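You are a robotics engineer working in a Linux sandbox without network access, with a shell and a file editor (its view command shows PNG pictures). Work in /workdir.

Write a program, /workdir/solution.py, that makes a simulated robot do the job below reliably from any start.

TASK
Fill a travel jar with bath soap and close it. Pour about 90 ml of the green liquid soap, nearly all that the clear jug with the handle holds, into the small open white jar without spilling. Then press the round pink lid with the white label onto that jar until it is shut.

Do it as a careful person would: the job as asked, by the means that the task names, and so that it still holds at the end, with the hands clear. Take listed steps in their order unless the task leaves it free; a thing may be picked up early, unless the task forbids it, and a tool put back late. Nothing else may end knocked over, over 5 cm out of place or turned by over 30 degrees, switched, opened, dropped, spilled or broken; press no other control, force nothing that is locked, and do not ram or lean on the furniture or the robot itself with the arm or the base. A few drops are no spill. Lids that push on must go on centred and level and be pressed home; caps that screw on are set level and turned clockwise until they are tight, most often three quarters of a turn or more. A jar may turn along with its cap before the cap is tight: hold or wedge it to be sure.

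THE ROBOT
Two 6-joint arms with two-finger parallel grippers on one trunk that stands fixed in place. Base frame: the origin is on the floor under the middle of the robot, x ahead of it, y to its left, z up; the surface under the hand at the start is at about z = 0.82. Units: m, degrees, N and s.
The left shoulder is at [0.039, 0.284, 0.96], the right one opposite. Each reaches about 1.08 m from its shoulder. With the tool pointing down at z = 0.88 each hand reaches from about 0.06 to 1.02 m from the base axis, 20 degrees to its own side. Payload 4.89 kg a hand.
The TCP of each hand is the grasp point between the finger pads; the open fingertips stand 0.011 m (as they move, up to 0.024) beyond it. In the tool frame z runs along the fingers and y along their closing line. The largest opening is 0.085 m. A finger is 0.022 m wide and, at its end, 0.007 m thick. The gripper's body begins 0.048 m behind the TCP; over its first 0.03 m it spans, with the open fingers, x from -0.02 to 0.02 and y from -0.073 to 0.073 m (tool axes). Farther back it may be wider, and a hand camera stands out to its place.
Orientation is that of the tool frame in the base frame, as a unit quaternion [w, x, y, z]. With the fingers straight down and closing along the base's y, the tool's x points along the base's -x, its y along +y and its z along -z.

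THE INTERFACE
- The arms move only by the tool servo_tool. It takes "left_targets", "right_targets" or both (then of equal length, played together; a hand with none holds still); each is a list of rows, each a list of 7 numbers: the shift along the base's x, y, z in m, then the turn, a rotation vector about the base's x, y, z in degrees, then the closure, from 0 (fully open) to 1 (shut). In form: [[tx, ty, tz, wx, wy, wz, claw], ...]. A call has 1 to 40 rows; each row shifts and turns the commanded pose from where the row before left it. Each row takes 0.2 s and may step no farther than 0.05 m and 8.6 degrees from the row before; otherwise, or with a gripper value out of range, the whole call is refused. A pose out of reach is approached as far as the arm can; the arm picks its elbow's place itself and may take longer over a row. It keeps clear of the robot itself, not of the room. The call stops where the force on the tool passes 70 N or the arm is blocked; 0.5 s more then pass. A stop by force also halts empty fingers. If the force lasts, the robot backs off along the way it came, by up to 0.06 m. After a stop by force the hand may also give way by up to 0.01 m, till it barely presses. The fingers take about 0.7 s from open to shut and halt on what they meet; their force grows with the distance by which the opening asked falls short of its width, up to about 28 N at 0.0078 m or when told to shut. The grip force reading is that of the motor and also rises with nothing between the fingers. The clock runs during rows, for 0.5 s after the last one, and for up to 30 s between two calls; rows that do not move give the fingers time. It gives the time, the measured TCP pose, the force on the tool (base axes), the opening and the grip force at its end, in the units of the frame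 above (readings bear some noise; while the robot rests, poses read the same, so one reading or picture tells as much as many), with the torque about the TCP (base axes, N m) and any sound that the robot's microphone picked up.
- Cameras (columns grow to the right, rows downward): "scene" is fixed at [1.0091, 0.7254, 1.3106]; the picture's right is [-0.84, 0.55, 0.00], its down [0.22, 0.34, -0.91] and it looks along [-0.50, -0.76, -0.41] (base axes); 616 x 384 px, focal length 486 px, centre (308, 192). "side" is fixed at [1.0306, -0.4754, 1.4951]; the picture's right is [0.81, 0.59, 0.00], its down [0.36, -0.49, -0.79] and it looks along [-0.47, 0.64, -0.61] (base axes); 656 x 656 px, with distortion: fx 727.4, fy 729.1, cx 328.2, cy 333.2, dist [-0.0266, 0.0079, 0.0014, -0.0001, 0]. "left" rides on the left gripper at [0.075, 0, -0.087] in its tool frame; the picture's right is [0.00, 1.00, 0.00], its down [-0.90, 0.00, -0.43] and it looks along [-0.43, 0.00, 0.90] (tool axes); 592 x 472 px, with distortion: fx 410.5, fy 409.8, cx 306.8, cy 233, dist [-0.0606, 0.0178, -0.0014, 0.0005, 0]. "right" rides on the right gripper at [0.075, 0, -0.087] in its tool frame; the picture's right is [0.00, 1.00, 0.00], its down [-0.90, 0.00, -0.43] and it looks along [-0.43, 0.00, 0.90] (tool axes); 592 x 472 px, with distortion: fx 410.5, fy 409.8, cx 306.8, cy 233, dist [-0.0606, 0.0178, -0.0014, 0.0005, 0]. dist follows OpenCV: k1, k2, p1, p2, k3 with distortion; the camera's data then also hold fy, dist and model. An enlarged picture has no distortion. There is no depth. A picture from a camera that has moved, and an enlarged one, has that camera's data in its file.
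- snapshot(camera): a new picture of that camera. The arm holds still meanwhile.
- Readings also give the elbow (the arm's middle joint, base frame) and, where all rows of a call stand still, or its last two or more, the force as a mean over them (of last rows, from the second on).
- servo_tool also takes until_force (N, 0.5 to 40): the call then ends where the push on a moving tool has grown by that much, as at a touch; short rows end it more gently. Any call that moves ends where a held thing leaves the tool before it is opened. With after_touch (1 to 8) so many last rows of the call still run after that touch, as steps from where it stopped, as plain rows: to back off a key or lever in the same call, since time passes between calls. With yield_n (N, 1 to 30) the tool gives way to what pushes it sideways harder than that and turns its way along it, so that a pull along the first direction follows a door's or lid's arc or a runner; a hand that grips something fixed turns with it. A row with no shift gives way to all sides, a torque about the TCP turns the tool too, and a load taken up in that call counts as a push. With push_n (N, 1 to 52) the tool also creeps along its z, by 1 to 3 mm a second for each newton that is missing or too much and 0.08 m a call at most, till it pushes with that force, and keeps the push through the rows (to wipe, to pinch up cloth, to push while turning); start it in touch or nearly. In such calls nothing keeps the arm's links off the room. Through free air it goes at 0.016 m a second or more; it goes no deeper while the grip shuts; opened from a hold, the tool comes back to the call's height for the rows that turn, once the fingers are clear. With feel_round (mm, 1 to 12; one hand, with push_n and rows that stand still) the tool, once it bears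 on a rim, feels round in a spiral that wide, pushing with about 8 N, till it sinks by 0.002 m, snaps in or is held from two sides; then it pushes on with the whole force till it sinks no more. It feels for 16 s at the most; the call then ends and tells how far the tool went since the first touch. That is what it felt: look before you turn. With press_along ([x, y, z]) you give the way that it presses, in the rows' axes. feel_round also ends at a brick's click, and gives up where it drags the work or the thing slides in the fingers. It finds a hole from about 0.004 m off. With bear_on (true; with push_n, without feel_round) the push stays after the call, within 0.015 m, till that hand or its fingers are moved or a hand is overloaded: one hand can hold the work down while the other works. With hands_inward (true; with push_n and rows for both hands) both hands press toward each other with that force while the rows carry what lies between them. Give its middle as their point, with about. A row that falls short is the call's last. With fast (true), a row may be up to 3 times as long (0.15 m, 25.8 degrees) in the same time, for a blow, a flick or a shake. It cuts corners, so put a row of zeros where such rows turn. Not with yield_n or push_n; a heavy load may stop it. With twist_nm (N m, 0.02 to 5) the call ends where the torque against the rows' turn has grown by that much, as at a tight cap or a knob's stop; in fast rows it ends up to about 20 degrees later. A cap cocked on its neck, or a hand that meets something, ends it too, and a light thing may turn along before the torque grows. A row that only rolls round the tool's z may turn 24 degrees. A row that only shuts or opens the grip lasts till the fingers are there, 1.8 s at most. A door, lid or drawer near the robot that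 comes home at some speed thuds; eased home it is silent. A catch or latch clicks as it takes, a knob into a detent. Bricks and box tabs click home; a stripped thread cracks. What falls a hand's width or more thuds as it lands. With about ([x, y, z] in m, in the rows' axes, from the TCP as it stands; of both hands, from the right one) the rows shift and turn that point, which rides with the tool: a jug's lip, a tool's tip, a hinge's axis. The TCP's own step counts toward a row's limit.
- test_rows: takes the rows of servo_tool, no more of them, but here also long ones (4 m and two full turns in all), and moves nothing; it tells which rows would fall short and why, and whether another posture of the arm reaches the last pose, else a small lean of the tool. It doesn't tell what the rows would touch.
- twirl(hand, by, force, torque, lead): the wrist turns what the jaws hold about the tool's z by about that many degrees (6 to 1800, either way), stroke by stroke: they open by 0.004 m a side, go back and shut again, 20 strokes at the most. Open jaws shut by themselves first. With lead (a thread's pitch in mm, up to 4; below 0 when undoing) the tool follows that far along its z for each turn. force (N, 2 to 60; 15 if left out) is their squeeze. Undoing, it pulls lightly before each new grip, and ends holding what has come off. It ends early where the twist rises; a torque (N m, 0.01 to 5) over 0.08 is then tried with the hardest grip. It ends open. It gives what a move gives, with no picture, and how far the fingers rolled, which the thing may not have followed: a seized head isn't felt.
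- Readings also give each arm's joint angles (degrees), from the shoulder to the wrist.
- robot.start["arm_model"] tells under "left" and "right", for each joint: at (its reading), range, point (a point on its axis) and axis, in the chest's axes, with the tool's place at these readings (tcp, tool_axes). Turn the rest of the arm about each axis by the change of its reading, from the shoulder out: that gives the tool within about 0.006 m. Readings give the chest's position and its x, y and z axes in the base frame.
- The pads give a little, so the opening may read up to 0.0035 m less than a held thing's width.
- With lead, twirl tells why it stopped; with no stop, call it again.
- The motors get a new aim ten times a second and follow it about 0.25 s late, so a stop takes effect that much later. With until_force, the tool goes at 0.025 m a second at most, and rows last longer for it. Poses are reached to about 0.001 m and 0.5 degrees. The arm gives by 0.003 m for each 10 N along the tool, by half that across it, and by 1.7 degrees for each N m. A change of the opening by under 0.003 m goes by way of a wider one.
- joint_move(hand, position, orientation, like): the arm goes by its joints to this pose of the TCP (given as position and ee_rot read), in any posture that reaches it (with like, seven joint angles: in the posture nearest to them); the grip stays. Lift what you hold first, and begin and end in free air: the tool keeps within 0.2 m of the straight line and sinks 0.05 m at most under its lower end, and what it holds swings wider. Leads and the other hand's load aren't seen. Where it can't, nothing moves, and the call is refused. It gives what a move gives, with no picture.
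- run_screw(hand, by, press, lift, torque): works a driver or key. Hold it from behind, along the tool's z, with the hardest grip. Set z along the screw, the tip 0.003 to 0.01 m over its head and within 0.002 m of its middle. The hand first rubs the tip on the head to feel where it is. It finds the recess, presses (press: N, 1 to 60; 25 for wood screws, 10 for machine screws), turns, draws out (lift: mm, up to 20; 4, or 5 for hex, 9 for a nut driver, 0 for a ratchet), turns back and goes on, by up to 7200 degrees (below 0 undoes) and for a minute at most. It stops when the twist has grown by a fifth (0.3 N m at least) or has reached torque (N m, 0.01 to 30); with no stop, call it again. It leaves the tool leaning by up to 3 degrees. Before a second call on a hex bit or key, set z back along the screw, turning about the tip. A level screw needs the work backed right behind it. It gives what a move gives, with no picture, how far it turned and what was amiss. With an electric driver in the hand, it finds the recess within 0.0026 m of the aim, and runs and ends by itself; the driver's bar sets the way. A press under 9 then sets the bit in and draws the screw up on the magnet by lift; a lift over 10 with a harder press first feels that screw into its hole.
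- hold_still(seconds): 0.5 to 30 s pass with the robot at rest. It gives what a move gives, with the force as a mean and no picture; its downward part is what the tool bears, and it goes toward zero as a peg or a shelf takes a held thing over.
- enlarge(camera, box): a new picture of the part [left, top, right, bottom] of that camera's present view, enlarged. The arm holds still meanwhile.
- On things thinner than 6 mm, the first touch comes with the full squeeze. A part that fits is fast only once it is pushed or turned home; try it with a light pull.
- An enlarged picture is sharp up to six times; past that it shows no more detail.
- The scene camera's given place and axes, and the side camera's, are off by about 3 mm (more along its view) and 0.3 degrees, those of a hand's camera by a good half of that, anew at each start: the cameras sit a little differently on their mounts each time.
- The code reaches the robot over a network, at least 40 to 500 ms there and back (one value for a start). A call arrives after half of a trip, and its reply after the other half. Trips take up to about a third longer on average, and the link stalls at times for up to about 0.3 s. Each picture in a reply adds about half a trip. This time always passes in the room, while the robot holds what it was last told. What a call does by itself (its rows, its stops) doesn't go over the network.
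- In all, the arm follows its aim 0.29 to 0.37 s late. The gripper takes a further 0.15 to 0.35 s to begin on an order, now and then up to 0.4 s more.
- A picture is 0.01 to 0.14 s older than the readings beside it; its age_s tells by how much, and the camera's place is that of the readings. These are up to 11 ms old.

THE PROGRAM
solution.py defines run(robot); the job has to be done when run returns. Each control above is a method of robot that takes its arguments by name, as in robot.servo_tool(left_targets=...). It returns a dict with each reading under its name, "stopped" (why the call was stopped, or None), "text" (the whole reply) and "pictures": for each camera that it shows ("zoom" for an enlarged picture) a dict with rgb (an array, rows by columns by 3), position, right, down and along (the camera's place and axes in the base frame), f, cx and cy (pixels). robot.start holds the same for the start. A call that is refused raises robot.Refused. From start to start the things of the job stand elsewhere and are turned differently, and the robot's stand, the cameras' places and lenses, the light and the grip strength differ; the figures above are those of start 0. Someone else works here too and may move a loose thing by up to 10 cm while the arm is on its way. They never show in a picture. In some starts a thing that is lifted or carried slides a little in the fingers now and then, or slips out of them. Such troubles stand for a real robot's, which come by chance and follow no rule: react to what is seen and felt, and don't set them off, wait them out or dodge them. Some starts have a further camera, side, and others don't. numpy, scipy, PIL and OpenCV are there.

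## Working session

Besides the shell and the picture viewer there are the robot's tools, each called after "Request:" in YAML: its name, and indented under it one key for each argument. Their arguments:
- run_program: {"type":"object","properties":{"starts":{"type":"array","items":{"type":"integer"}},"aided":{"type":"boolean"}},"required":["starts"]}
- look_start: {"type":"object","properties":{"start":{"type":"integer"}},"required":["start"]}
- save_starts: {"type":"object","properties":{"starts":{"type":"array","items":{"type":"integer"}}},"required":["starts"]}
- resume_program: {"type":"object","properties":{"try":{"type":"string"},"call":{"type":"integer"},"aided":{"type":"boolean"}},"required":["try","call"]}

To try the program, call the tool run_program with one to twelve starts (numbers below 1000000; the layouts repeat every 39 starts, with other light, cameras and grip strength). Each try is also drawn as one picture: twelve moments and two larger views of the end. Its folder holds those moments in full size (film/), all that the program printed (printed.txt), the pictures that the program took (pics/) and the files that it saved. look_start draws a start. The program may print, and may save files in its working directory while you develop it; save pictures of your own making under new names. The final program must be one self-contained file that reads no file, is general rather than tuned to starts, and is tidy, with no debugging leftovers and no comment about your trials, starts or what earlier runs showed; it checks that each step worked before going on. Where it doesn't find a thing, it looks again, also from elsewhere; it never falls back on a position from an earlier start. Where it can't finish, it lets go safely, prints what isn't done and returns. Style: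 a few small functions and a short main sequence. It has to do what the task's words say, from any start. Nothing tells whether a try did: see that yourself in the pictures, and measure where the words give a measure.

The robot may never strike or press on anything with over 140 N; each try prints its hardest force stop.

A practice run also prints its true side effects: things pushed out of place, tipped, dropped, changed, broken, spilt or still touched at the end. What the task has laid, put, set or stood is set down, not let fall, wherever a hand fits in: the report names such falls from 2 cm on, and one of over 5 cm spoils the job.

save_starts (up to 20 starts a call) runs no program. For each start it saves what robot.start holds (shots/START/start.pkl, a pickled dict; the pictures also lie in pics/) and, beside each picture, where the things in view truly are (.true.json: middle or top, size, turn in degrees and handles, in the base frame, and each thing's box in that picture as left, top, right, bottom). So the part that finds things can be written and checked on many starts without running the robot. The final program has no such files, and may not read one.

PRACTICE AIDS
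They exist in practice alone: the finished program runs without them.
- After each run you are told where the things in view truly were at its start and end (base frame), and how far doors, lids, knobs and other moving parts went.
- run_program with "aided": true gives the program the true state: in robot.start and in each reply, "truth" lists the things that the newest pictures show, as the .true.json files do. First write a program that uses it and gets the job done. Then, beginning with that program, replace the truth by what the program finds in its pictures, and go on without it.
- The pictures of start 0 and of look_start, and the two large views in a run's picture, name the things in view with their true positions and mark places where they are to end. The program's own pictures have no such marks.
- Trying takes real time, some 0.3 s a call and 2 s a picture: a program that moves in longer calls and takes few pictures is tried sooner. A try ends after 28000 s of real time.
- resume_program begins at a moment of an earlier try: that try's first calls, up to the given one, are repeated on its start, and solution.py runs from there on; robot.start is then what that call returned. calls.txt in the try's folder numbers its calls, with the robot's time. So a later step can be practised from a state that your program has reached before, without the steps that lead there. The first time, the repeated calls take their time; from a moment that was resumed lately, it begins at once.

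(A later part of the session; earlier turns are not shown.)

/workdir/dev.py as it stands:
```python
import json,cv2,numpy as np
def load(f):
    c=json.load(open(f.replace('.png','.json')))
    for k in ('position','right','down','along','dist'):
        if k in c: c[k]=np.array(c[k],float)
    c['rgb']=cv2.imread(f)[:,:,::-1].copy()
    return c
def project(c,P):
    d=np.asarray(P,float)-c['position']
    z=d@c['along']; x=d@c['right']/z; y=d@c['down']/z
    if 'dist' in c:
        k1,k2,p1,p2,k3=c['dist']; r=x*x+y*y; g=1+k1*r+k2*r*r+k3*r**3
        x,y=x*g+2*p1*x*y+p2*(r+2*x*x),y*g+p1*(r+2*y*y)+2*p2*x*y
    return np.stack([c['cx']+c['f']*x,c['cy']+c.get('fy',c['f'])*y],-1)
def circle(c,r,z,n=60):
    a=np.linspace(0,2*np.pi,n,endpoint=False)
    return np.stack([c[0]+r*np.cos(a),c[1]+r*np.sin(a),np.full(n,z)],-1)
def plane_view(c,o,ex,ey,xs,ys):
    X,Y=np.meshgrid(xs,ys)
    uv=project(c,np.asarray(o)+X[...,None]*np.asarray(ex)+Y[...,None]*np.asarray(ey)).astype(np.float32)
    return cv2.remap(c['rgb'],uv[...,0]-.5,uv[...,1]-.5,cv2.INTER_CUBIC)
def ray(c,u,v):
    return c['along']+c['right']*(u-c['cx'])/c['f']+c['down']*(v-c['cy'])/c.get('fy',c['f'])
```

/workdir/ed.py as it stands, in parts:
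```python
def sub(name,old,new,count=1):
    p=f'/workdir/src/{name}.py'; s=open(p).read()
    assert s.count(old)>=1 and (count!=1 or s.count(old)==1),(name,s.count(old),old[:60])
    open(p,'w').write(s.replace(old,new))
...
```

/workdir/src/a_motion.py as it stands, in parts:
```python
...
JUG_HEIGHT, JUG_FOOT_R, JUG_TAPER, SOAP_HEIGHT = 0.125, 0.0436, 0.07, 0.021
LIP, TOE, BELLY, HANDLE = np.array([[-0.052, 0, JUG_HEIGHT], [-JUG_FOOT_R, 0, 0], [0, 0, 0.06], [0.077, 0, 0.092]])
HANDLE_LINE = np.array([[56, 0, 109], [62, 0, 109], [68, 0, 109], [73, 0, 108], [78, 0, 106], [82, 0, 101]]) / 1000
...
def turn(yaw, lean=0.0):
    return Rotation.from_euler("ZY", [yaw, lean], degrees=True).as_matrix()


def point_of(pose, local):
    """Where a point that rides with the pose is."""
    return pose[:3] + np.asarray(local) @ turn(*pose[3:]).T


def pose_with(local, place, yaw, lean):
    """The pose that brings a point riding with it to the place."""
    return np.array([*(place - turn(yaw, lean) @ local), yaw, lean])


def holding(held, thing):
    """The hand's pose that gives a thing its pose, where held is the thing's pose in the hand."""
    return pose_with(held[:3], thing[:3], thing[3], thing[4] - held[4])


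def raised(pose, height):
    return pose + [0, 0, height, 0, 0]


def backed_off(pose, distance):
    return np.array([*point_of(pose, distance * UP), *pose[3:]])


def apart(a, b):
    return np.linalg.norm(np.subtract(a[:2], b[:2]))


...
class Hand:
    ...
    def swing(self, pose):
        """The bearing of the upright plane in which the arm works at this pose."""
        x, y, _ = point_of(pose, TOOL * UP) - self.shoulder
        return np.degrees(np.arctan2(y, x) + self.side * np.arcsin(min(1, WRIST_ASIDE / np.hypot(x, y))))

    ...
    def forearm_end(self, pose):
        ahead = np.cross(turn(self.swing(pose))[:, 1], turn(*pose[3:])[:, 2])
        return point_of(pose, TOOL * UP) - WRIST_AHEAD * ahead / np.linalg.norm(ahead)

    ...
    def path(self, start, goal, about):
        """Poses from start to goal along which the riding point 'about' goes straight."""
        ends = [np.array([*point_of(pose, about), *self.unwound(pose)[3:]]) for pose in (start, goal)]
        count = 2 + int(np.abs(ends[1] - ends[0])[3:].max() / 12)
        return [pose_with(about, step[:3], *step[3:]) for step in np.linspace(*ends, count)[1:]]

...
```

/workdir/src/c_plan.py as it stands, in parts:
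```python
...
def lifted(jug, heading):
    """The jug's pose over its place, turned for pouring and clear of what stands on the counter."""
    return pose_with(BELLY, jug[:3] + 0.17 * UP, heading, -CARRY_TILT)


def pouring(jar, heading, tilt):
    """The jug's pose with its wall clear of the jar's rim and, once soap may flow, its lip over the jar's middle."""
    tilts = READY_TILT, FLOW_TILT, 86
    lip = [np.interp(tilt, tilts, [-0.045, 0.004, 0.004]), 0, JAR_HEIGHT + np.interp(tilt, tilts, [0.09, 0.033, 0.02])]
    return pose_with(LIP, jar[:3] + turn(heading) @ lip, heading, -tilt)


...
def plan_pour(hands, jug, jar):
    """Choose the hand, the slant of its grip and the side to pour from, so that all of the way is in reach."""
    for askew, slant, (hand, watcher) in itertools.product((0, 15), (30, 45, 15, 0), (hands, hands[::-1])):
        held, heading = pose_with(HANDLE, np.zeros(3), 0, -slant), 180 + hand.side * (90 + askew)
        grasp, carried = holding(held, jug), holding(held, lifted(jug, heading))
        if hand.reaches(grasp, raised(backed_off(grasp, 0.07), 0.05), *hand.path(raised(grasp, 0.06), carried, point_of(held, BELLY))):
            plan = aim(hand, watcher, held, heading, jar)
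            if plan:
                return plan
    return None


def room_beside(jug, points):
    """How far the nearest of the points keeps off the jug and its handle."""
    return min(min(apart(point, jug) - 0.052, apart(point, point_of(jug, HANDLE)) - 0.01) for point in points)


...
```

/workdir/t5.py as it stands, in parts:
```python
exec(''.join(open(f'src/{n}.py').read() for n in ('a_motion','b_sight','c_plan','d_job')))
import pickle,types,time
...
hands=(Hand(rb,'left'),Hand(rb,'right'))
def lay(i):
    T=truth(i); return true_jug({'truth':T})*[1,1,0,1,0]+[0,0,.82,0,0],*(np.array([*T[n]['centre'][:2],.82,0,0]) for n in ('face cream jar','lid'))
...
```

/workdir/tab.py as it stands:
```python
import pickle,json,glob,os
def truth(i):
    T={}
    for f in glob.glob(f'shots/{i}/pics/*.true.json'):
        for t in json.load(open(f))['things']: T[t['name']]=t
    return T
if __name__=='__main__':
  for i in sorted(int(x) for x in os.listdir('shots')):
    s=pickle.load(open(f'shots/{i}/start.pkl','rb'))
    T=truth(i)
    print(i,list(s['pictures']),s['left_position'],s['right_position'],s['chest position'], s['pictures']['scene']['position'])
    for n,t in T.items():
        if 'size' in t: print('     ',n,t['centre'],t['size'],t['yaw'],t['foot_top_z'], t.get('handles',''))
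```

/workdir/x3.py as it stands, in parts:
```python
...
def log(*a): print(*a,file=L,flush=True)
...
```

Request:
run_program:
  starts: [5,8,23,0,44,47]
  aided: true

```text
start 5: the program ran to its end; ended at 247 s after 128 calls; force stops 0; side effects: something was spilt; picture: runs/014_start5/film.png
truly, at the start (base frame, m): water jug middle [0.623, 0.114, 0.883], turned -165.0 degrees; face cream jar middle [0.788, 0.013, 0.845], turned 2.0 degrees; lid middle [0.7, -0.18, 0.825], turned 0.0 degrees
truly, at the end (base frame, m): water jug middle [0.624, 0.097, 0.883], turned -164.0 degrees; face cream jar middle [0.788, 0.013, 0.845], turned 2.0 degrees; lid middle [0.7, -0.18, 0.825], turned 0.0 degrees; sponge middle [0.9, 0.06, 0.836]; hand towel middle [0.33, -0.666, 1.06], its own corners [[0.519, -0.655, 0.871], [0.143, -0.661, 0.874], [0.145, -0.685, 0.902], [0.504, -0.682, 0.905]], 5% lying open; sink stopper middle [0.87, 0.215, 0.835], turned 0.0 degrees; gold ring middle [0.89, -0.13, 0.823], turned 0.0 degrees; curling iron clamp middle [1.004, 0.0, 0.869], turned to -0.0 degrees (shut 0.0, open 18.0); jewelry cleaner start key middle [0.94, -0.208, 0.87], slid to -0.0 (shut 0.0, open 0.002); curling iron middle [1.025, 0.0, 0.843], turned -180.0 degrees
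truly, parts that move: hair dryer switch slides from 0 (shut) to 12 (open) mm: -0 at the start, -0 to -0 on the way, -0 at the end; curling iron clamp turns from 0 (shut) to 18 (open) degrees: -0 at the start, -0 to -0 on the way, -0 at the end; jewelry cleaner start key slides from 0 (shut) to 2 (open) mm: -0 at the start, -0 to -0 on the way, -0 at the end; makeup drawer slides from 0 (shut) to 370 (open) mm: 0 at the start, 0 to 0 on the way, 0 at the end; hair drawer slides from 0 (shut) to 370 (open) mm: 0 at the start, 0 to 0 on the way, 0 at the end

start 8: the program ran to its end; ended at 277 s after 128 calls; force stops 0; side effects: spilled 56 ml or g; something was spilt; picture: runs/014_start8/film.png
truly, at the start (base frame, m): water jug middle [0.714, 0.28, 0.883], turned 77.0 degrees; face cream jar middle [0.873, -0.228, 0.845], turned 73.0 degrees; hand towel middle [0.38, -0.616, 1.06], its own corners [[0.569, -0.605, 0.871], [0.193, -0.611, 0.874], [0.195, -0.635, 0.902], [0.554, -0.632, 0.905]], 5% lying open; sink stopper middle [0.92, 0.265, 0.835], turned 0.0 degrees; lid middle [0.75, -0.13, 0.825], turned 0.0 degrees; sponge middle [0.95, 0.11, 0.836]
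truly, at the end (base frame, m): water jug middle [0.714, 0.28, 0.883], turned 77.0 degrees; face cream jar middle [0.873, -0.228, 0.845], turned 73.0 degrees; hand towel middle [0.38, -0.616, 1.06], its own corners [[0.569, -0.605, 0.871], [0.193, -0.611, 0.874], [0.195, -0.635, 0.902], [0.554, -0.632, 0.905]], 5% lying open; sink stopper middle [0.92, 0.265, 0.835], turned 0.0 degrees; hair dryer switch middle [0.983, 0.302, 0.865], slid to -0.0 (shut 0.0, open 0.012); sponge middle [0.95, 0.11, 0.836]; hair dryer middle [0.963, 0.362, 0.859], turned 150.0 degrees
truly, parts that move: hair dryer switch slides from 0 (shut) to 12 (open) mm: -0 at the start, -0 to -0 on the way, -0 at the end; makeup drawer slides from 0 (shut) to 370 (open) mm: 0 at the start, 0 to 0 on the way, 0 at the end; curling iron clamp turns from 0 (shut) to 18 (open) degrees: -0 at the start, -0 to -0 on the way, -0 at the end

start 23: the program ran to its end; ended at 364 s after 139 calls; force stops 0; side effects: spilled 103 ml or g; something was spilt; picture: runs/014_start23/film.png
truly, at the start (base frame, m): water jug middle [0.72, 0.24, 0.883], turned 0.0 degrees; face cream jar middle [0.6, 0.168, 0.845], turned 154.0 degrees; lid middle [0.65, -0.13, 0.825], turned 0.0 degrees
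truly, at the end (base frame, m): water jug middle [0.716, 0.238, 0.883], turned -1.0 degrees; face cream jar middle [0.6, 0.168, 0.845], turned 154.0 degrees; sink stopper middle [0.82, 0.265, 0.835], turned 0.0 degrees; hair dryer switch middle [0.883, 0.302, 0.865], slid to -0.0 (shut 0.0, open 0.012); hair dryer middle [0.863, 0.362, 0.859], turned 150.0 degrees; sponge middle [0.85, 0.11, 0.836]; hand towel middle [0.28, -0.616, 1.06], its own corners [[0.469, -0.605, 0.871], [0.093, -0.611, 0.874], [0.095, -0.635, 0.902], [0.454, -0.632, 0.905]], 5% lying open; powder brush middle [0.84, 0.55, 0.89], turned 0.0 degrees; curling iron clamp middle [0.954, 0.05, 0.869], turned to -0.0 degrees (shut 0.0, open 18.0); curling iron middle [0.975, 0.05, 0.843], turned -180.0 degrees; hair dryer cord middle [1.105, 0.324, 0.844]; gold ring middle [0.84, -0.08, 0.823], turned 0.0 degrees; lid middle [0.65, -0.13, 0.825], turned 0.0 degrees
truly, parts that move: hair dryer switch slides from 0 (shut) to 12 (open) mm: -0 at the start, -0 to -0 on the way, -0 at the end; curling iron clamp turns from 0 (shut) to 18 (open) degrees: -0 at the start, -0 to -0 on the way, -0 at the end; makeup drawer slides from 0 (shut) to 370 (open) mm: 0 at the start, 0 to 0 on the way, 0 at the end; jewelry cleaner start key slides from 0 (shut) to 2 (open) mm: -0 at the start, -0 to -0 on the way, -0 at the end

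start 0: the program ran to its end; ended at 313 s after 128 calls; force stops 0; side effects: spilled 80 ml or g; something was spilt; picture: runs/014_start0/film.png
truly, at the start (base frame, m): water jug middle [0.726, 0.288, 0.883], turned -114.0 degrees; face cream jar middle [0.748, -0.034, 0.845], turned -166.0 degrees; lid middle [0.75, -0.18, 0.825], turned 0.0 degrees; jewelry cleaner start key middle [0.99, -0.208, 0.87], slid to -0.0 (shut 0.0, open 0.002); gold ring middle [0.94, -0.13, 0.823], turned 0.0 degrees
truly, at the end (base frame, m): water jug middle [0.71, 0.294, 0.883], turned -111.0 degrees; face cream jar middle [0.748, -0.034, 0.845], turned -166.0 degrees; sink stopper middle [0.92, 0.215, 0.835], turned 0.0 degrees; hair dryer switch middle [0.983, 0.252, 0.865], slid to -0.0 (shut 0.0, open 0.012); hair dryer middle [0.963, 0.312, 0.859], turned 150.0 degrees; hand towel middle [0.38, -0.666, 1.06], its own corners [[0.569, -0.655, 0.871], [0.193, -0.661, 0.874], [0.195, -0.685, 0.902], [0.554, -0.682, 0.905]], 5% lying open; powder brush middle [0.94, 0.5, 0.89], turned 0.0 degrees; sponge middle [0.95, 0.06, 0.836]; makeup drawer middle [0.819, 0.383, 0.671], slid to 0.0 (shut 0.0, open 0.37); curling iron clamp middle [1.054, 0.0, 0.869], turned to -0.0 degrees (shut 0.0, open 18.0)
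truly, parts that move: jewelry cleaner start key slides from 0 (shut) to 2 (open) mm: -0 at the start, -0 to -0 on the way, -0 at the end; hair dryer switch slides from 0 (shut) to 12 (open) mm: -0 at the start, -0 to -0 on the way, -0 at the end; makeup drawer slides from 0 (shut) to 370 (open) mm: 0 at the start, 0 to 0 on the way, 0 at the end; curling iron clamp turns from 0 (shut) to 18 (open) degrees: -0 at the start, -0 to -0 on the way, -0 at the end; washcloth drawer slides from 0 (shut) to 370 (open) mm: -0 at the start, -0 to -0 on the way, -0 at the end

start 44: the program ran to its end; ended at 283 s after 128 calls; force stops 0; side effects: spilled 98 ml or g; something was spilt; picture: runs/014_start44/film.png
truly, at the start (base frame, m): water jug middle [0.623, 0.114, 0.883], turned -165.0 degrees; face cream jar middle [0.788, 0.013, 0.845], turned 2.0 degrees; lid middle [0.7, -0.18, 0.825], turned 0.0 degrees; sink stopper middle [0.87, 0.215, 0.835], turned 0.0 degrees; hair dryer switch middle [0.933, 0.252, 0.865], slid to -0.0 (shut 0.0, open 0.012); powder brush middle [0.89, 0.5, 0.89], turned 0.0 degrees; hair dryer middle [0.913, 0.312, 0.859], turned 150.0 degrees
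truly, at the end (base frame, m): water jug middle [0.623, 0.115, 0.883], turned -164.0 degrees; face cream jar middle [0.788, 0.013, 0.845], turned 2.0 degrees; lid middle [0.7, -0.18, 0.825], turned 0.0 degrees; hand towel middle [0.33, -0.666, 1.06], its own corners [[0.519, -0.655, 0.871], [0.143, -0.661, 0.874], [0.145, -0.685, 0.902], [0.504, -0.682, 0.905]], 5% lying open; sponge middle [0.9, 0.06, 0.836]; sink stopper middle [0.87, 0.215, 0.835], turned 0.0 degrees; gold ring middle [0.89, -0.13, 0.823], turned 0.0 degrees; hair dryer switch middle [0.933, 0.252, 0.865], slid to -0.0 (shut 0.0, open 0.012); curling iron clamp middle [1.004, 0.0, 0.869], turned to -0.0 degrees (shut 0.0, open 18.0); jewelry cleaner start key middle [0.94, -0.208, 0.87], slid to -0.0 (shut 0.0, open 0.002); curling iron middle [1.025, 0.0, 0.843], turned -180.0 degrees
truly, parts that move: hair dryer switch slides from 0 (shut) to 12 (open) mm: -0 at the start, -0 to -0 on the way, -0 at the end; curling iron clamp turns from 0 (shut) to 18 (open) degrees: -0 at the start, -0 to -0 on the way, -0 at the end; jewelry cleaner start key slides from 0 (shut) to 2 (open) mm: -0 at the start, -0 to -0 on the way, -0 at the end; makeup drawer slides from 0 (shut) to 370 (open) mm: 0 at the start, 0 to 0 on the way, 0 at the end

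start 47: the program ran to its end; ended at 275 s after 128 calls; force stops 0; side effects: spilled 104 ml or g; something was spilt; picture: runs/014_start47/film.png
truly, at the start (base frame, m): water jug middle [0.714, 0.28, 0.883], turned 77.0 degrees; face cream jar middle [0.873, -0.228, 0.845], turned 73.0 degrees; hand towel middle [0.38, -0.616, 1.06], its own corners [[0.569, -0.605, 0.871], [0.193, -0.611, 0.874], [0.195, -0.635, 0.902], [0.554, -0.632, 0.905]], 5% lying open; lid middle [0.75, -0.13, 0.825], turned 0.0 degrees
truly, at the end (base frame, m): water jug middle [0.719, 0.28, 0.883], turned 76.0 degrees; face cream jar middle [0.873, -0.228, 0.845], turned 73.0 degrees; hand towel middle [0.38, -0.616, 1.06], its own corners [[0.569, -0.605, 0.871], [0.193, -0.611, 0.874], [0.195, -0.635, 0.902], [0.554, -0.632, 0.905]], 5% lying open; sink stopper middle [0.92, 0.265, 0.835], turned 0.0 degrees; hair dryer switch middle [0.983, 0.302, 0.865], slid to -0.0 (shut 0.0, open 0.012); sponge middle [0.95, 0.11, 0.836]; hair dryer middle [0.963, 0.362, 0.859], turned 150.0 degrees
truly, parts that move: hair dryer switch slides from 0 (shut) to 12 (open) mm: -0 at the start, -0 to -0 on the way, -0 at the end; makeup drawer slides from 0 (shut) to 370 (open) mm: 0 at the start, 0 to 0 on the way, 0 at the end; curling iron clamp turns from 0 (shut) to 18 (open) degrees: -0 at the start, -0 to -0 on the way, -0 at the end
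```

```bash
cd /workdir && cat > ev3.py <<'E'
import sys,glob,re
for d in sorted(glob.glob(f'runs/{sys.argv[1]}_*')):
    print(d); line=''
    for l in open(d+'/log.txt'):
        if l.startswith('=='): print(line) if line else 0; line=l.strip()[3:]+' '; continue
        m=re.match(r'(\w+) \S+ tcp in jug \[(\S+), (\S+), (\S+)\] slant (\S+) tilt (\S+) dyaw (\S+) w (\S+) f (\S+) F \[.*?\] (.*)',l)
        if not m: line+=l; continue
        t,x,y,z,s,ti,dy,w,f,ex=m.groups()
        if t=='down': line+=f'|down tilt {ti}'; continue
        line+=f"|{t[0]} {float(x):.0f},{float(z):.0f},{float(s):.0f}"+(f" w{float(w)*1e3:.1f}" if t in('grip','touch') else '')+(' !'+ex[12:50] if ex and t!='touch' else '')+(f' dy{dy}' if abs(int(dy))>2 else '')
    print(line)
E
python ev3.py 014
```

```text
runs/014_start0
[0.065, 0, 0.083] 12 |a 66,82,12|g 64,82,12 w5.8|u 65,89,22|t 65,89,22|t 64,87,18|u 64,86,19|u 64,86,18|t 64,87,18 w6.3|down tilt 0
[0.065, 0, 0.083] 15 |a 63,84,15|g 63,84,15 w5.7|u 63,84,15|t 63,84,14|t 63,84,15|u 64,84,15|u 63,84,15|t 64,82,16 w5.7|down tilt 0
[0.063, 0, 0.083] 12 |a 64,82,12|g 64,81,12 w5.6|u 63,82,12|t 64,82,12|t 64,82,12|u 64,82,12|u 64,82,12|t 65,80,13 w5.6|down tilt 0
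[0.067, 0, 0.083] 12 |a 68,82,12|g 64,82,12 w5.4|u 64,87,18|t 64,88,18|t 63,88,17|u 64,88,18|u 64,87,18|t 64,87,17 w6.8|down tilt 0
[0.061, 0, 0.083] 12 |a 60,84,12|g 61,84,12 w5.4|u 62,84,12|t 62,84,12|t 62,84,12|u 62,84,13|u 62,84,12|t 61,84,12 w5.4|down tilt 0
[0.069, 0, 0.083] 12 |a 70,82,12|g 69,82,12 w9.2|u 70,113,31|t 70,114,31|t 70,113,28|u 71,114,28|u 79,99,19|t 86,66,33 w9.6|down tilt 0
[0.063, 0, 0.083] 15 |a 64,81,15|g 64,81,15 w5.5|u 66,88,23|t 66,88,23|t 64,86,18|u 63,87,18|u 64,86,19|t 65,86,15 w6.1|down tilt 0
[0.065, 0, 0.083] 8 |a 66,83,8|g 66,83,8 w5.6|u 66,83,9|t 66,83,9|t 65,84,8|u 66,83,9|u 66,84,9|t 67,82,9 w5.6|down tilt 0
runs/014_start23
[0.065, 0, 0.083] 12 |a 64,83,12|g 65,83,12 w5.5|u 64,83,12|t 65,83,12|t 65,83,12|u 65,82,13|u 64,83,13|t 65,83,12 w5.5|down tilt 0
[0.065, 0, 0.083] 15 |a 63,83,15|g 63,84,15 w5.6|u 63,84,15|t 63,85,14|t 63,84,15|u 63,84,15|u 63,84,15|t 63,84,15 w5.6|down tilt 0
[0.063, 0, 0.083] 12 |a 63,82,12|g 63,82,12 w5.5|u 63,82,12|t 63,83,12|t 63,82,12|u 63,83,12|u 64,83,12|t 63,82,12 w5.5|down tilt 0
[0.067, 0, 0.083] 12 |a 67,82,12|g 64,82,12 w6.0|u 64,82,12|t 65,89,22|t 64,86,17|u 64,87,17|u 65,87,17|t 64,87,17 w6.5|down tilt 0
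[0.061, 0, 0.083] 12 |a 62,82,12|g 61,82,12 w5.6|u 62,83,12|t 70,99,33|t 70,98,34|u 70,99,33|u 72,96,18|t 72,96,12 w9.5|down tilt 0
[0.069, 0, 0.083] 12 |a 70,83,12|g 71,84,12 w9.3|u 71,84,12|t 71,84,12|t 71,84,12|u 70,85,14|u 69,84,14|t 71,82,13 w9.2|down tilt 0
[0.063, 0, 0.083] 15 |a 65,81,15|g 64,81,15 w5.8|u 64,81,15|t 64,81,15|t 64,81,15|u 64,82,14|u 64,81,15|t 64,80,16 w5.8|down tilt 0
[0.065, 0, 0.083] 8 |a 62,82,8|g 63,82,8 w5.5|u 62,83,8|t 62,83,8|t 63,82,8|u 63,83,8|u 64,82,9|t 63,82,8 w5.5|down tilt 0
runs/014_start44
[0.065, 0, 0.083] 12 |a 65,81,12|g 64,81,12 w5.7|u 64,82,12|t 65,81,12|t 64,82,12|u 64,81,13|u 65,81,13|t 65,81,12 w5.7|down tilt 0
[0.065, 0, 0.083] 15 |a 64,83,15|g 65,83,15 w5.5|u 65,83,16|t 64,83,15|t 65,84,15|u 64,84,15|u 64,83,16|t 64,83,15 w5.5|down tilt 0
[0.063, 0, 0.083] 12 |a 65,83,12|g 65,83,12 w5.8|u 65,83,12|t 65,84,12|t 65,83,12|u 64,83,13|u 64,82,13|t 65,83,12 w5.8|down tilt 0
[0.067, 0, 0.083] 12 |a 66,84,12|g 65,84,12 w5.7|u 65,84,12|t 65,84,12|t 65,84,12|u 65,84,12|u 65,84,12|t 65,84,12 w5.7|down tilt 0
[0.061, 0, 0.083] 12 |a 61,81,12|g 62,82,12 w5.5|u 69,94,32|t 68,94,31|t 68,95,31|u 69,95,32|u 69,91,18|t 69,90,12 w10.0|down tilt 0
[0.069, 0, 0.083] 12 |a 68,82,12|g 68,82,12 w9.8|u 64,89,17|t 63,88,17|t 63,88,17|u 63,89,17|u 63,89,17|t 64,89,17 w7.2|down tilt 0
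[0.063, 0, 0.083] 15 |a 62,84,15|g 62,85,15 w5.6|u 63,85,15|t 63,84,15|t 62,85,15|u 62,85,15|u 63,84,16|t 63,84,16 w5.6|down tilt 0
[0.065, 0, 0.083] 8 |a 66,82,8|g 66,82,8 w5.7|u 72,101,39|t 72,101,40|t 72,101,40|u 74,101,39|u 71,96,12|t 72,95,9 w9.7|down tilt 0
runs/014_start47
[0.065, 0, 0.083] 12 |a 65,83,12|g 65,82,12 w5.5|u 65,82,13|t 64,82,12|t 65,82,12|u 65,82,13|u 65,82,12|t 65,82,12 w5.5|down tilt 0
[0.065, 0, 0.083] 15 |a 65,83,15|g 65,83,15 w5.4|u 64,84,15|t 64,84,15|t 64,83,15|u 64,84,15|u 64,83,15|t 64,83,15 w5.4|down tilt 0
[0.063, 0, 0.083] 12 |a 63,82,12|g 63,82,12 w5.5|u 63,82,12|t 63,82,12|t 63,82,12|u 63,82,12|u 63,82,12|t 63,82,12 w5.5|down tilt 0
[0.067, 0, 0.083] 12 |a 66,83,12|g 65,83,12 w5.6|u 64,83,13|t 65,84,12|t 64,84,12|u 65,84,13|u 64,84,12|t 65,83,12 w5.6|down tilt 0
[0.061, 0, 0.083] 12 |a 60,82,12|g 62,82,12 w5.5|u 72,100,39|t 75,105,42|t 75,105,42|u 75,105,42|u 73,102,12|t 73,103,12 w9.5|down tilt 0
[0.069, 0, 0.083] 12 |a 69,83,12|g 69,82,12 w10.2|u 63,83,17|t 63,84,16|t 62,84,16|u 63,84,16|u 62,84,16|t 64,83,16 w5.4|down tilt 0
[0.063, 0, 0.083] 15 |a 63,82,15|g 63,83,15 w5.6|u 63,83,15|t 63,83,15|t 63,83,15|u 63,82,15|u 62,83,15|t 63,82,15 w5.6|down tilt 0
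[0.065, 0, 0.083] 8 |a 65,84,8|g 65,84,8 w5.7|u 66,84,9|t 65,85,8|t 66,84,8|u 65,85,8|u 66,84,9|t 66,84,8 w5.7|down tilt 0
runs/014_start5
[0.065, 0, 0.083] 12 |a 65,82,12|g 64,82,12 w5.7|u 64,83,12|t 64,84,12|t 65,83,12|u 64,83,12|u 64,82,13|t 65,83,12 w5.7|down tilt 0
[0.065, 0, 0.083] 15 |a 66,84,15|g 65,84,15 w5.6|u 64,84,16|t 64,84,15|t 64,84,15|u 64,85,15|u 64,84,15|t 64,84,15 w5.6|down tilt 0
[0.063, 0, 0.083] 12 |a 64,83,12|g 64,83,12 w5.9|u 64,90,21|t 65,89,21|t 64,87,17|u 64,87,19|u 63,88,18|t 64,87,17 w6.3|down tilt 0
[0.067, 0, 0.083] 12 |a 66,81,12|g 65,81,12 w5.4|u 64,82,14|t 64,82,14|t 64,82,14|u 64,82,14|u 63,82,14|t 65,82,13 w5.4|down tilt 0
[0.061, 0, 0.083] 12 |a 62,83,12|g 62,83,12 w5.7|u 62,83,12|t 62,84,12|t 62,82,12|u 62,83,12|u 62,83,12|t 62,83,12 w5.7|down tilt 0
[0.069, 0, 0.083] 12 |a 69,82,12|g 69,82,12 w9.6|u 67,86,28|t 64,87,15|t 64,87,15|u 64,86,17|u 64,87,17|t 64,86,16 w6.0|down tilt 0
[0.063, 0, 0.083] 15 |a 63,82,15|g 63,82,15 w5.7|u 63,82,15|t 63,82,15|t 63,83,15|u 62,82,15|u 63,82,15|t 63,82,15 w5.7|down tilt 0
[0.065, 0, 0.083] 8 |a 65,82,8|g 64,82,8 w5.7|u 64,83,9|t 64,84,9|t 64,84,9|u 64,83,10|u 64,83,10|t 64,83,9 w5.7|down tilt 0
runs/014_start8
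[0.065, 0, 0.083] 12 |a 66,84,12|g 65,84,12 w5.5|u 65,85,14|t 64,84,14|t 64,84,14|u 65,85,14|u 64,84,14|t 65,84,13 w5.5|down tilt 0
[0.065, 0, 0.083] 15 |a 66,82,15|g 63,81,15 w5.8|u 65,89,24|t 66,89,24|t 66,86,13|u 68,79,19|u 68,78,19|t 68,78,19 w5.7|down tilt 0
[0.063, 0, 0.083] 12 |a 61,82,12|g 61,82,12 w5.6|u 62,83,12|t 62,82,12|t 62,82,12|u 62,82,13|u 62,82,12|t 62,82,12 w5.6|down tilt 0
[0.067, 0, 0.083] 12 |a 65,83,12|g 65,83,12 w5.6|u 64,84,15|t 64,84,14|t 64,84,14|u 64,84,15|u 64,84,15|t 64,84,14 w5.6|down tilt 0
[0.061, 0, 0.083] 12 |a 62,82,12|g 62,82,12 w5.4|u 62,83,12|t 62,82,12|t 62,83,12|u 62,83,12|u 62,83,12|t 62,83,12 w5.4|down tilt 0
[0.069, 0, 0.083] 12 |a 68,81,12|g 68,80,12 w9.2|u 66,83,24|t 64,84,18|t 64,84,18|u 64,84,18|u 64,85,18|t 64,84,18 w5.9|down tilt 0
[0.063, 0, 0.083] 15 |a 61,82,15|g 63,82,15 w5.7|u 68,96,29|t 69,96,29|t 68,97,28|u 69,96,27|u 69,95,20|t 73,89,18 w9.7|down tilt 0
[0.065, 0, 0.083] 8 |a 66,83,8|g 66,84,8 w5.5|u 66,83,9|t 66,84,8|t 65,84,9|u 65,84,9|u 66,83,9|t 66,82,9 w5.5|down tilt 0
```

```bash
cd /workdir && cat ds.py ed.py; python - <<'E'
import glob,re,numpy as np
# radial / lateral error of the commanded grasp against truth
E=[]
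for f in sorted(glob.glob('runs/00[78]_*/log.txt')+glob.glob('runs/012_*/log.txt')):
    last=None; prev=None
    for l in open(f):
        m=re.search(r'jug \(\[(\S+), (\S+), (\S+)\], (\S+), (\S+)\)',l)
        if 'grip<take_jug' in l and prev is not None:
            p=np.array(eval(re.search(r'p=(\[.*?\])',prev).group(1))); y=np.radians(last[3]+90); d=p[:2]-last[:2]
            E.append([d@[np.cos(y),np.sin(y)]+.019-.077,d@[-np.sin(y),np.cos(y)],p[2]-.912])
        if m: last=np.array(list(map(float,m.groups())))
        if 'p=[' in l: prev=l
E=np.array(E)*1e3; print(len(E),E.mean(0).round(1),E.std(0).round(1),E.min(0).round(1),E.max(0).round(1))
E
```

```text
import json,glob,os,numpy as np
from dev import load
from scipy.spatial.transform import Rotation
def pics(run):
    """yield (file, log entry) in order"""
    L=json.load(open(run+'/piclog.json')); F=sorted(glob.glob(run+'/pics/*.png')); out=[]
    used=set()
    for e in L:
        for f in F:
            if f in used or not f.endswith('_'+e['cam']+'.png'): continue
            j=f.replace('.png','.json')
            if not os.path.exists(j): continue
            if np.allclose(json.load(open(j))['position'],e['pos'],atol=3e-4): used.add(f); out.append((f,e)); break
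    return out
def hand_of(e,h):
    p,(w,x,y,z),o=e['hands'][h]; return np.array(p),Rotation.from_quat([x,y,z,w]).as_matrix()*[1,-1,-1],o
def turn(yaw,lean=0): return Rotation.from_euler("ZY",[yaw,lean],degrees=True).as_matrix()
def true_jug(e):
    j=e['truth']['water jug']; yaw=(j['yaw']+90)%360; lean=-j['tilt']
    return np.array([*(np.array(j['centre'])-turn(yaw,lean)@[.019,0,.0627]),yaw,lean])
def sub(name,old,new,count=1):
    p=f'/workdir/src/{name}.py'; s=open(p).read()
    assert s.count(old)>=1 and (count!=1 or s.count(old)==1),(name,s.count(old),old[:60])
    open(p,'w').write(s.replace(old,new))
def between(name,a,b,new):
    p=f'/workdir/src/{name}.py'; s=open(p).read(); i=s.index(a); j=s.index(b,i+1) if b else len(s)
    open(p,'w').write(s[:i]+new+s[j:])
27 [-0.2  0.2  0.3] [1.8 1.8 1.1] [-4.  -3.2 -1.9] [2.5 4.8 3.2]
```

```bash
cd /workdir && python - <<'E'
from ed import *
sub('a_motion','[0, 0, 0.06], [0.077, 0, 0.092]])','[0, 0, 0.06], [0.0635, 0, 0.084]])')
sub('c_plan','(30, 45, 15, 0)','(15, 8)')
sub('c_plan','apart(point, point_of(jug, HANDLE)) - 0.01)','apart(point, point_of(jug, HANDLE_LINE[-1])) - 0.008)')
E
cat > t6.py <<'E'
from t5 import *
for i in range(27):
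    jug,jar,lid=lay(i)
    p=plan_pour(hands,jug,jar)
    H=p.hand if p else hands[0]; hd=p.heading if p else 270
    held=p.held if p else pose_with(HANDLE,np.zeros(3),0,-15); sp=lambda q: int(1000*np.linalg.norm(H.forearm_end(q)-H.shoulder))
    g,a,b=(holding(held,q) for q in (jug,lifted(jug,hd),pouring(jar,hd,55)))
    P=[holding(held,pouring(jar,hd,t)) for t in (55,71,86,92,98)]
    sing=lambda q: int(np.degrees(np.arccos(abs(turn(H.swing(q))[:,1]@turn(*q[3:])[:,2]))))
    print(i,jar[:2],int(jug[3]),p and (p.hand.name,int(p.held[4]),p.heading,int(p.lookout[3]),int(p.lookout[4]+18)),'spans',sp(g),sp(raised(backed_off(g,.07),.05)),sp(a),max(map(sp,H.path(a,b,point_of(held,BELLY)))),[sp(q) for q in P],'swing',int(H.swing(P[3])),'sing',sing(P[3]),sing(P[4]),'z',(H.forearm_end(P[3])[2]-.82).round(2))
E
python t6.py
```

```text
0 [ 0.748 -0.034] 336 ('left', -15, 270, 190, 52) spans 717 775 633 716 [716, 687, 661, 658, 668] swing -10 sing 16 11 z 0.18
1 [ 0.744 -0.05 ] 71 ('left', -15, 270, 190, 52) spans 542 597 561 719 [719, 691, 665, 663, 674] swing -11 sing 17 12 z 0.18
2 [ 0.888 -0.263] 165 ('right', -15, 90, 170, 60) spans 615 646 688 777 [777, 756, 759, 773, 800] swing -11 sing 17 14 z 0.31
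3 [ 0.621 -0.015] 71 ('left', -15, 270, 190, 52) spans 564 623 583 604 [604, 569, 539, 535, 543] swing -10 sing 16 11 z 0.18
4 [ 0.774 -0.025] 179 ('left', -15, 270, 190, 52) spans 450 488 610 734 [734, 705, 680, 676, 685] swing -9 sing 15 10 z 0.18
5 [0.788 0.013] 285 ('left', -15, 270, 190, 52) spans 651 708 575 732 [732, 703, 677, 671, 672] swing -6 sing 14 8 z 0.2
6 [0.642 0.062] 215 ('left', -15, 270, 190, 52) spans 493 535 604 590 [590, 554, 524, 515, 508] swing -2 sing 13 7 z 0.22
7 [0.77  0.177] 157 ('left', -15, 270, 190, 52) spans 486 521 656 675 [675, 646, 635, 641, 665] swing 6 sing 14 10 z 0.29
8 [ 0.873 -0.228] 167 None spans 492 525 654 914 [914, 893, 874, 877, 889] swing -20 sing 24 21 z 0.16
9 [0.575 0.115] 188 ('left', -15, 270, 190, 52) spans 436 477 585 519 [519, 478, 451, 448, 462] swing 2 sing 13 8 z 0.26
10 [ 0.739 -0.015] 279 ('left', -15, 270, 190, 52) spans 746 800 630 700 [700, 670, 643, 639, 647] swing -8 sing 15 10 z 0.19
11 [0.685 0.049] 152 ('left', -15, 270, 190, 52) spans 382 433 559 631 [631, 597, 568, 560, 554] swing -3 sing 13 7 z 0.21
12 [ 0.655 -0.056] 147 ('left', -15, 270, 190, 52) spans 513 545 654 650 [650, 619, 591, 590, 601] swing -13 sing 18 13 z 0.17
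13 [0.741 0.008] 293 ('left', -15, 270, 190, 52) spans 614 674 550 693 [693, 663, 635, 630, 632] swing -6 sing 14 8 z 0.19
14 [ 0.742 -0.016] 300 ('left', -15, 270, 190, 52) spans 641 700 574 703 [703, 673, 647, 643, 650] swing -8 sing 15 10 z 0.19
15 [0.798 0.079] 348 ('left', -15, 270, 190, 52) spans 705 763 587 720 [720, 691, 667, 661, 656] swing 0 sing 13 7 z 0.23
16 [0.802 0.043] 111 ('left', -15, 270, 190, 52) spans 547 584 642 734 [734, 705, 680, 673, 668] swing -3 sing 13 7 z 0.21
17 [0.642 0.151] 26 ('left', -15, 270, 190, 52) spans 638 699 586 567 [567, 531, 514, 517, 540] swing 5 sing 14 10 z 0.28
18 [ 0.643 -0.013] 140 ('left', -15, 270, 190, 52) spans 449 488 587 620 [620, 587, 557, 553, 560] swing -9 sing 16 10 z 0.18
19 [ 0.659 -0.005] 184 ('left', -15, 270, 190, 52) spans 460 498 592 630 [630, 597, 567, 562, 568] swing -8 sing 15 10 z 0.18
20 [ 0.693 -0.05 ] 253 ('left', -15, 270, 190, 52) spans 525 580 551 678 [678, 647, 620, 619, 630] swing -12 sing 17 12 z 0.17
21 [0.801 0.106] 241 ('left', -15, 270, 190, 52) spans 713 756 685 716 [716, 687, 666, 661, 664] swing 1 sing 13 7 z 0.25
22 [0.555 0.018] 176 ('left', -15, 270, 190, 52) spans 464 501 602 537 [537, 498, 464, 457, 459] swing -8 sing 15 9 z 0.19
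23 [0.6   0.168] 90 ('left', -15, 270, 190, 52) spans 594 638 646 528 [528, 491, 477, 485, 511] swing 8 sing 15 12 z 0.29
24 [ 0.795 -0.077] 134 ('left', -15, 270, 190, 52) spans 450 494 594 774 [774, 747, 724, 723, 736] swing -12 sing 18 13 z 0.17
25 [ 0.692 -0.073] 131 ('left', -15, 270, 190, 52) spans 457 498 587 688 [688, 658, 632, 632, 644] swing -14 sing 19 14 z 0.17
26 [0.733 0.106] 20 ('left', -15, 270, 190, 52) spans 608 668 534 656 [656, 624, 601, 596, 600] swing 1 sing 13 7 z 0.25
```

```bash
cd /workdir && cat > t7.py <<'E'
from t5 import *
rng=np.random.default_rng(0); bad=[]; N=600; mv=0; sl=0
for k in range(N):
    lx,ly=rng.choice([.65,.7,.75]),rng.choice([-.13,-.18,-.23])
    jug=np.array([lx+rng.uniform(-.085,.1),ly+rng.uniform(.15,.56),.82,rng.uniform(0,360),0])
    ok=[plan_pour(hands,jug,np.array([.68,y,.82,0,0])) for y in (-.1,.1)]
    if not any(ok): bad.append(jug[[0,1,3]].round(2))
    else: sl+=all(p.held[4]!=-15 for p in ok if p)
print(len(bad),N,sl); print(np.array(sorted(bad,key=lambda b:b[0])).tolist())
E
python t7.py; python -c "
from t5 import *
print(sorted(tuple(lay(i)[0][:2].round(2).tolist()) for i in range(27)))"
```

```text
59 600 36
[[0.69, -0.03, 15.09], [0.7, 0.0, 347.94], [0.71, -0.01, 5.95], [0.71, -0.02, 347.79], [0.74, 0.1, 300.49], [0.74, 0.08, 316.19], [0.75, 0.13, 11.14], [0.76, 0.2, 335.17], [0.77, 0.08, 4.95], [0.77, 0.06, 328.52], [0.77, 0.06, 358.71], [0.78, 0.19, 328.93], [0.78, 0.01, 348.88], [0.78, 0.01, 14.09], [0.78, 0.01, 274.83], [0.79, 0.3, 0.99], [0.79, 0.1, 339.16], [0.79, 0.02, 336.34], [0.79, 0.07, 276.91], [0.79, 0.29, 4.81], [0.79, -0.08, 28.01], [0.79, 0.11, 304.19], [0.79, -0.03, 309.54], [0.79, 0.02, 17.96], [0.79, 0.13, 302.7], [0.8, 0.27, 10.21], [0.8, 0.15, 303.49], [0.8, 0.03, 337.69], [0.8, 0.0,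 333.58], [0.8, 0.17, 326.82], [0.8, 0.07, 357.03], [0.8, 0.08, 20.73], [0.8, -0.0, 323.61], [0.81, 0.06, 18.73], [0.81, 0.01, 208.35], [0.81, 0.16, 47.01], [0.81, 0.18, 334.16], [0.81, -0.02, 328.87], [0.82, 0.42, 344.6], [0.82, -0.03, 131.42], [0.82, 0.06, 27.05], [0.82, 0.18, 30.72], [0.82, -0.04, 246.44], [0.82, 0.04, 64.84], [0.82, -0.02, 14.69], [0.83, -0.01, 296.17], [0.83, 0.04, 53.93], [0.83, 0.15, 317.91], [0.83, 0.23, 344.27], [0.83, 0.27, 35.35], [0.83, 0.1, 322.18], [0.83, 0.02, 126.36], [0.83, 0.0, 354.16], [0.83, 0.09, 280.69], [0.84, 0.3, 296.56], [0.84, 0.06, 1.76], [0.84, 0.1, 272.33], [0.84, -0.0, 196.29], [0.85, 0.13, 299.05]]
[(0.57, 0.15), (0.6, 0.2), (0.61, -0.05), (0.61, 0.24), (0.61, 0.38), (0.62, 0.08), (0.62, 0.13), (0.62, 0.21), (0.63, 0.22), (0.64, 0.16), (0.64, 0.17), (0.64, 0.4), (0.65, 0.18), (0.65, 0.25), (0.65, 0.36), (0.66, 0.17), (0.66, 0.31), (0.67, 0.26), (0.68, 0.27), (0.69, 0.1), (0.7, -0.01), (0.71, -0.01), (0.71, 0.3), (0.72, 0.18), (0.72, 0.22), (0.73, 0.28), (0.73, 0.37)]
```

```bash
cd /workdir && python - <<'E'
from ed import *
sub('c_plan','raised(backed_off(grasp, 0.07), 0.05)','backed_off(grasp, 0.09)')
E
sed -i 's/rng.uniform(-.085,.1)/rng.uniform(-.085,.02)/' t7.py; python t7.py; grep -h "no longer" runs/*/printed.txt | sort | uniq -c; grep -l "no longer" runs/*/printed.txt
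```

```text
14 600 19
[[0.71, 0.01, 348.88], [0.73, 0.02, 336.34], [0.73, 0.06, 358.71], [0.74, 0.1, 339.16], [0.74, 0.03, 337.69], [0.74, 0.0, 333.58], [0.74, 0.07, 357.03], [0.74, 0.02, 17.96], [0.75, 0.06, 18.73], [0.75, -0.02, 14.69], [0.76, 0.06, 1.76], [0.76, 0.1, 322.18], [0.76, 0.0, 354.16], [0.77, 0.13, 299.05]]
      2 The jar is neither filled nor shut: the jug is no longer where it was.
      2 Trying again, as the jar is no longer under the jug.
     10 Trying again, as the jug is no longer where it was.
runs/008_start0/printed.txt
runs/008_start15/printed.txt
runs/008_start5/printed.txt
runs/012_start8/printed.txt
```

```bash
cd /workdir && diff -r old/src_012 src; for r in runs/00[678]_* runs/012_*; do python - "$r" <<'E'
import sys,json,os,numpy as np
r=sys.argv[1]
if os.path.exists(r+'/piclog.json'):
    L=json.load(open(r+'/piclog.json')); out=[]
    for k in ('water jug','face cream jar','lid'):
        prev=None
        for e in L:
            t=e['truth'].get(k)
            if t and prev and abs(t['centre'][2]-prev['centre'][2])<.001 and t['centre'][2]<.884 and np.linalg.norm(np.subtract(t['centre'],prev['centre']))>.02: out.append((k,e['n'],e['tag'][:28],prev['centre'][:2],t['centre'][:2]))
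            prev=t or prev
    if out: print(r,out)
E
done
```

```text
diff -r old/src_012/a_motion.py src/a_motion.py
25c25
< LIP, TOE, BELLY, HANDLE = np.array([[-0.052, 0, JUG_HEIGHT], [-JUG_FOOT_R, 0, 0], [0, 0, 0.06], [0.077, 0, 0.092]])
---
> LIP, TOE, BELLY, HANDLE = np.array([[-0.052, 0, JUG_HEIGHT], [-JUG_FOOT_R, 0, 0], [0, 0, 0.06], [0.0635, 0, 0.084]])
diff -r old/src_012/c_plan.py src/c_plan.py
44c44
<     for askew, slant, (hand, watcher) in itertools.product((0, 15), (30, 45, 15, 0), (hands, hands[::-1])):
---
>     for askew, slant, (hand, watcher) in itertools.product((0, 15), (15, 8), (hands, hands[::-1])):
47c47
<         if hand.reaches(grasp, raised(backed_off(grasp, 0.07), 0.05), *hand.path(raised(grasp, 0.06), carried, point_of(held, BELLY))):
---
>         if hand.reaches(grasp, backed_off(grasp, 0.09), *hand.path(raised(grasp, 0.06), carried, point_of(held, BELLY))):
56c56
<     return min(min(apart(point, jug) - 0.052, apart(point, point_of(jug, HANDLE)) - 0.01) for point in points)
---
>     return min(min(apart(point, jug) - 0.052, apart(point, point_of(jug, HANDLE_LINE[-1])) - 0.008) for point in points)
runs/007_start5 [('lid', 81, 'look<survey<shut_jar', [0.7, -0.18], [0.729, -0.181]), ('lid', 96, 'look<survey<shut_jar', [0.729, -0.181], [0.782, -0.117])]
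runs/007_start8 [('face cream jar', 25, 'look<survey<fill_jar', [0.873, -0.228], [0.825, -0.213]), ('face cream jar', 55, 'look<take_jug<fill_jar', [0.825, -0.213], [0.69, 0.002])]
runs/008_start21 [('lid', 87, 'look<approach<close_in', [0.75, -0.18], [0.713, 0.171])]
runs/008_start23 [('lid', 123, 'look<survey<shut_jar', [0.65, -0.13], [0.666, -0.072])]
runs/008_start7 [('lid', 92, 'look<survey<shut_jar', [0.75, -0.18], [0.768, 0.049])]
runs/008_start8 [('face cream jar', 35, 'look<take_jug<fill_jar', [0.873, -0.228], [0.689, 0.002])]
runs/012_start16 [('lid', 90, 'look<close_in<pick_up', [0.75, -0.18], [0.711, -0.048])]
runs/012_start8 [('face cream jar', 39, 'look<take_jug<fill_jar', [0.873, -0.228], [0.69, 0.004]), ('face cream jar', 253, 'look<close_in<put_jar_back', [0.689, 0.003], [0.871, -0.227]), ('lid', 253, 'look<close_in<put_jar_back', [0.689, 0.003], [0.871, -0.227])]
```

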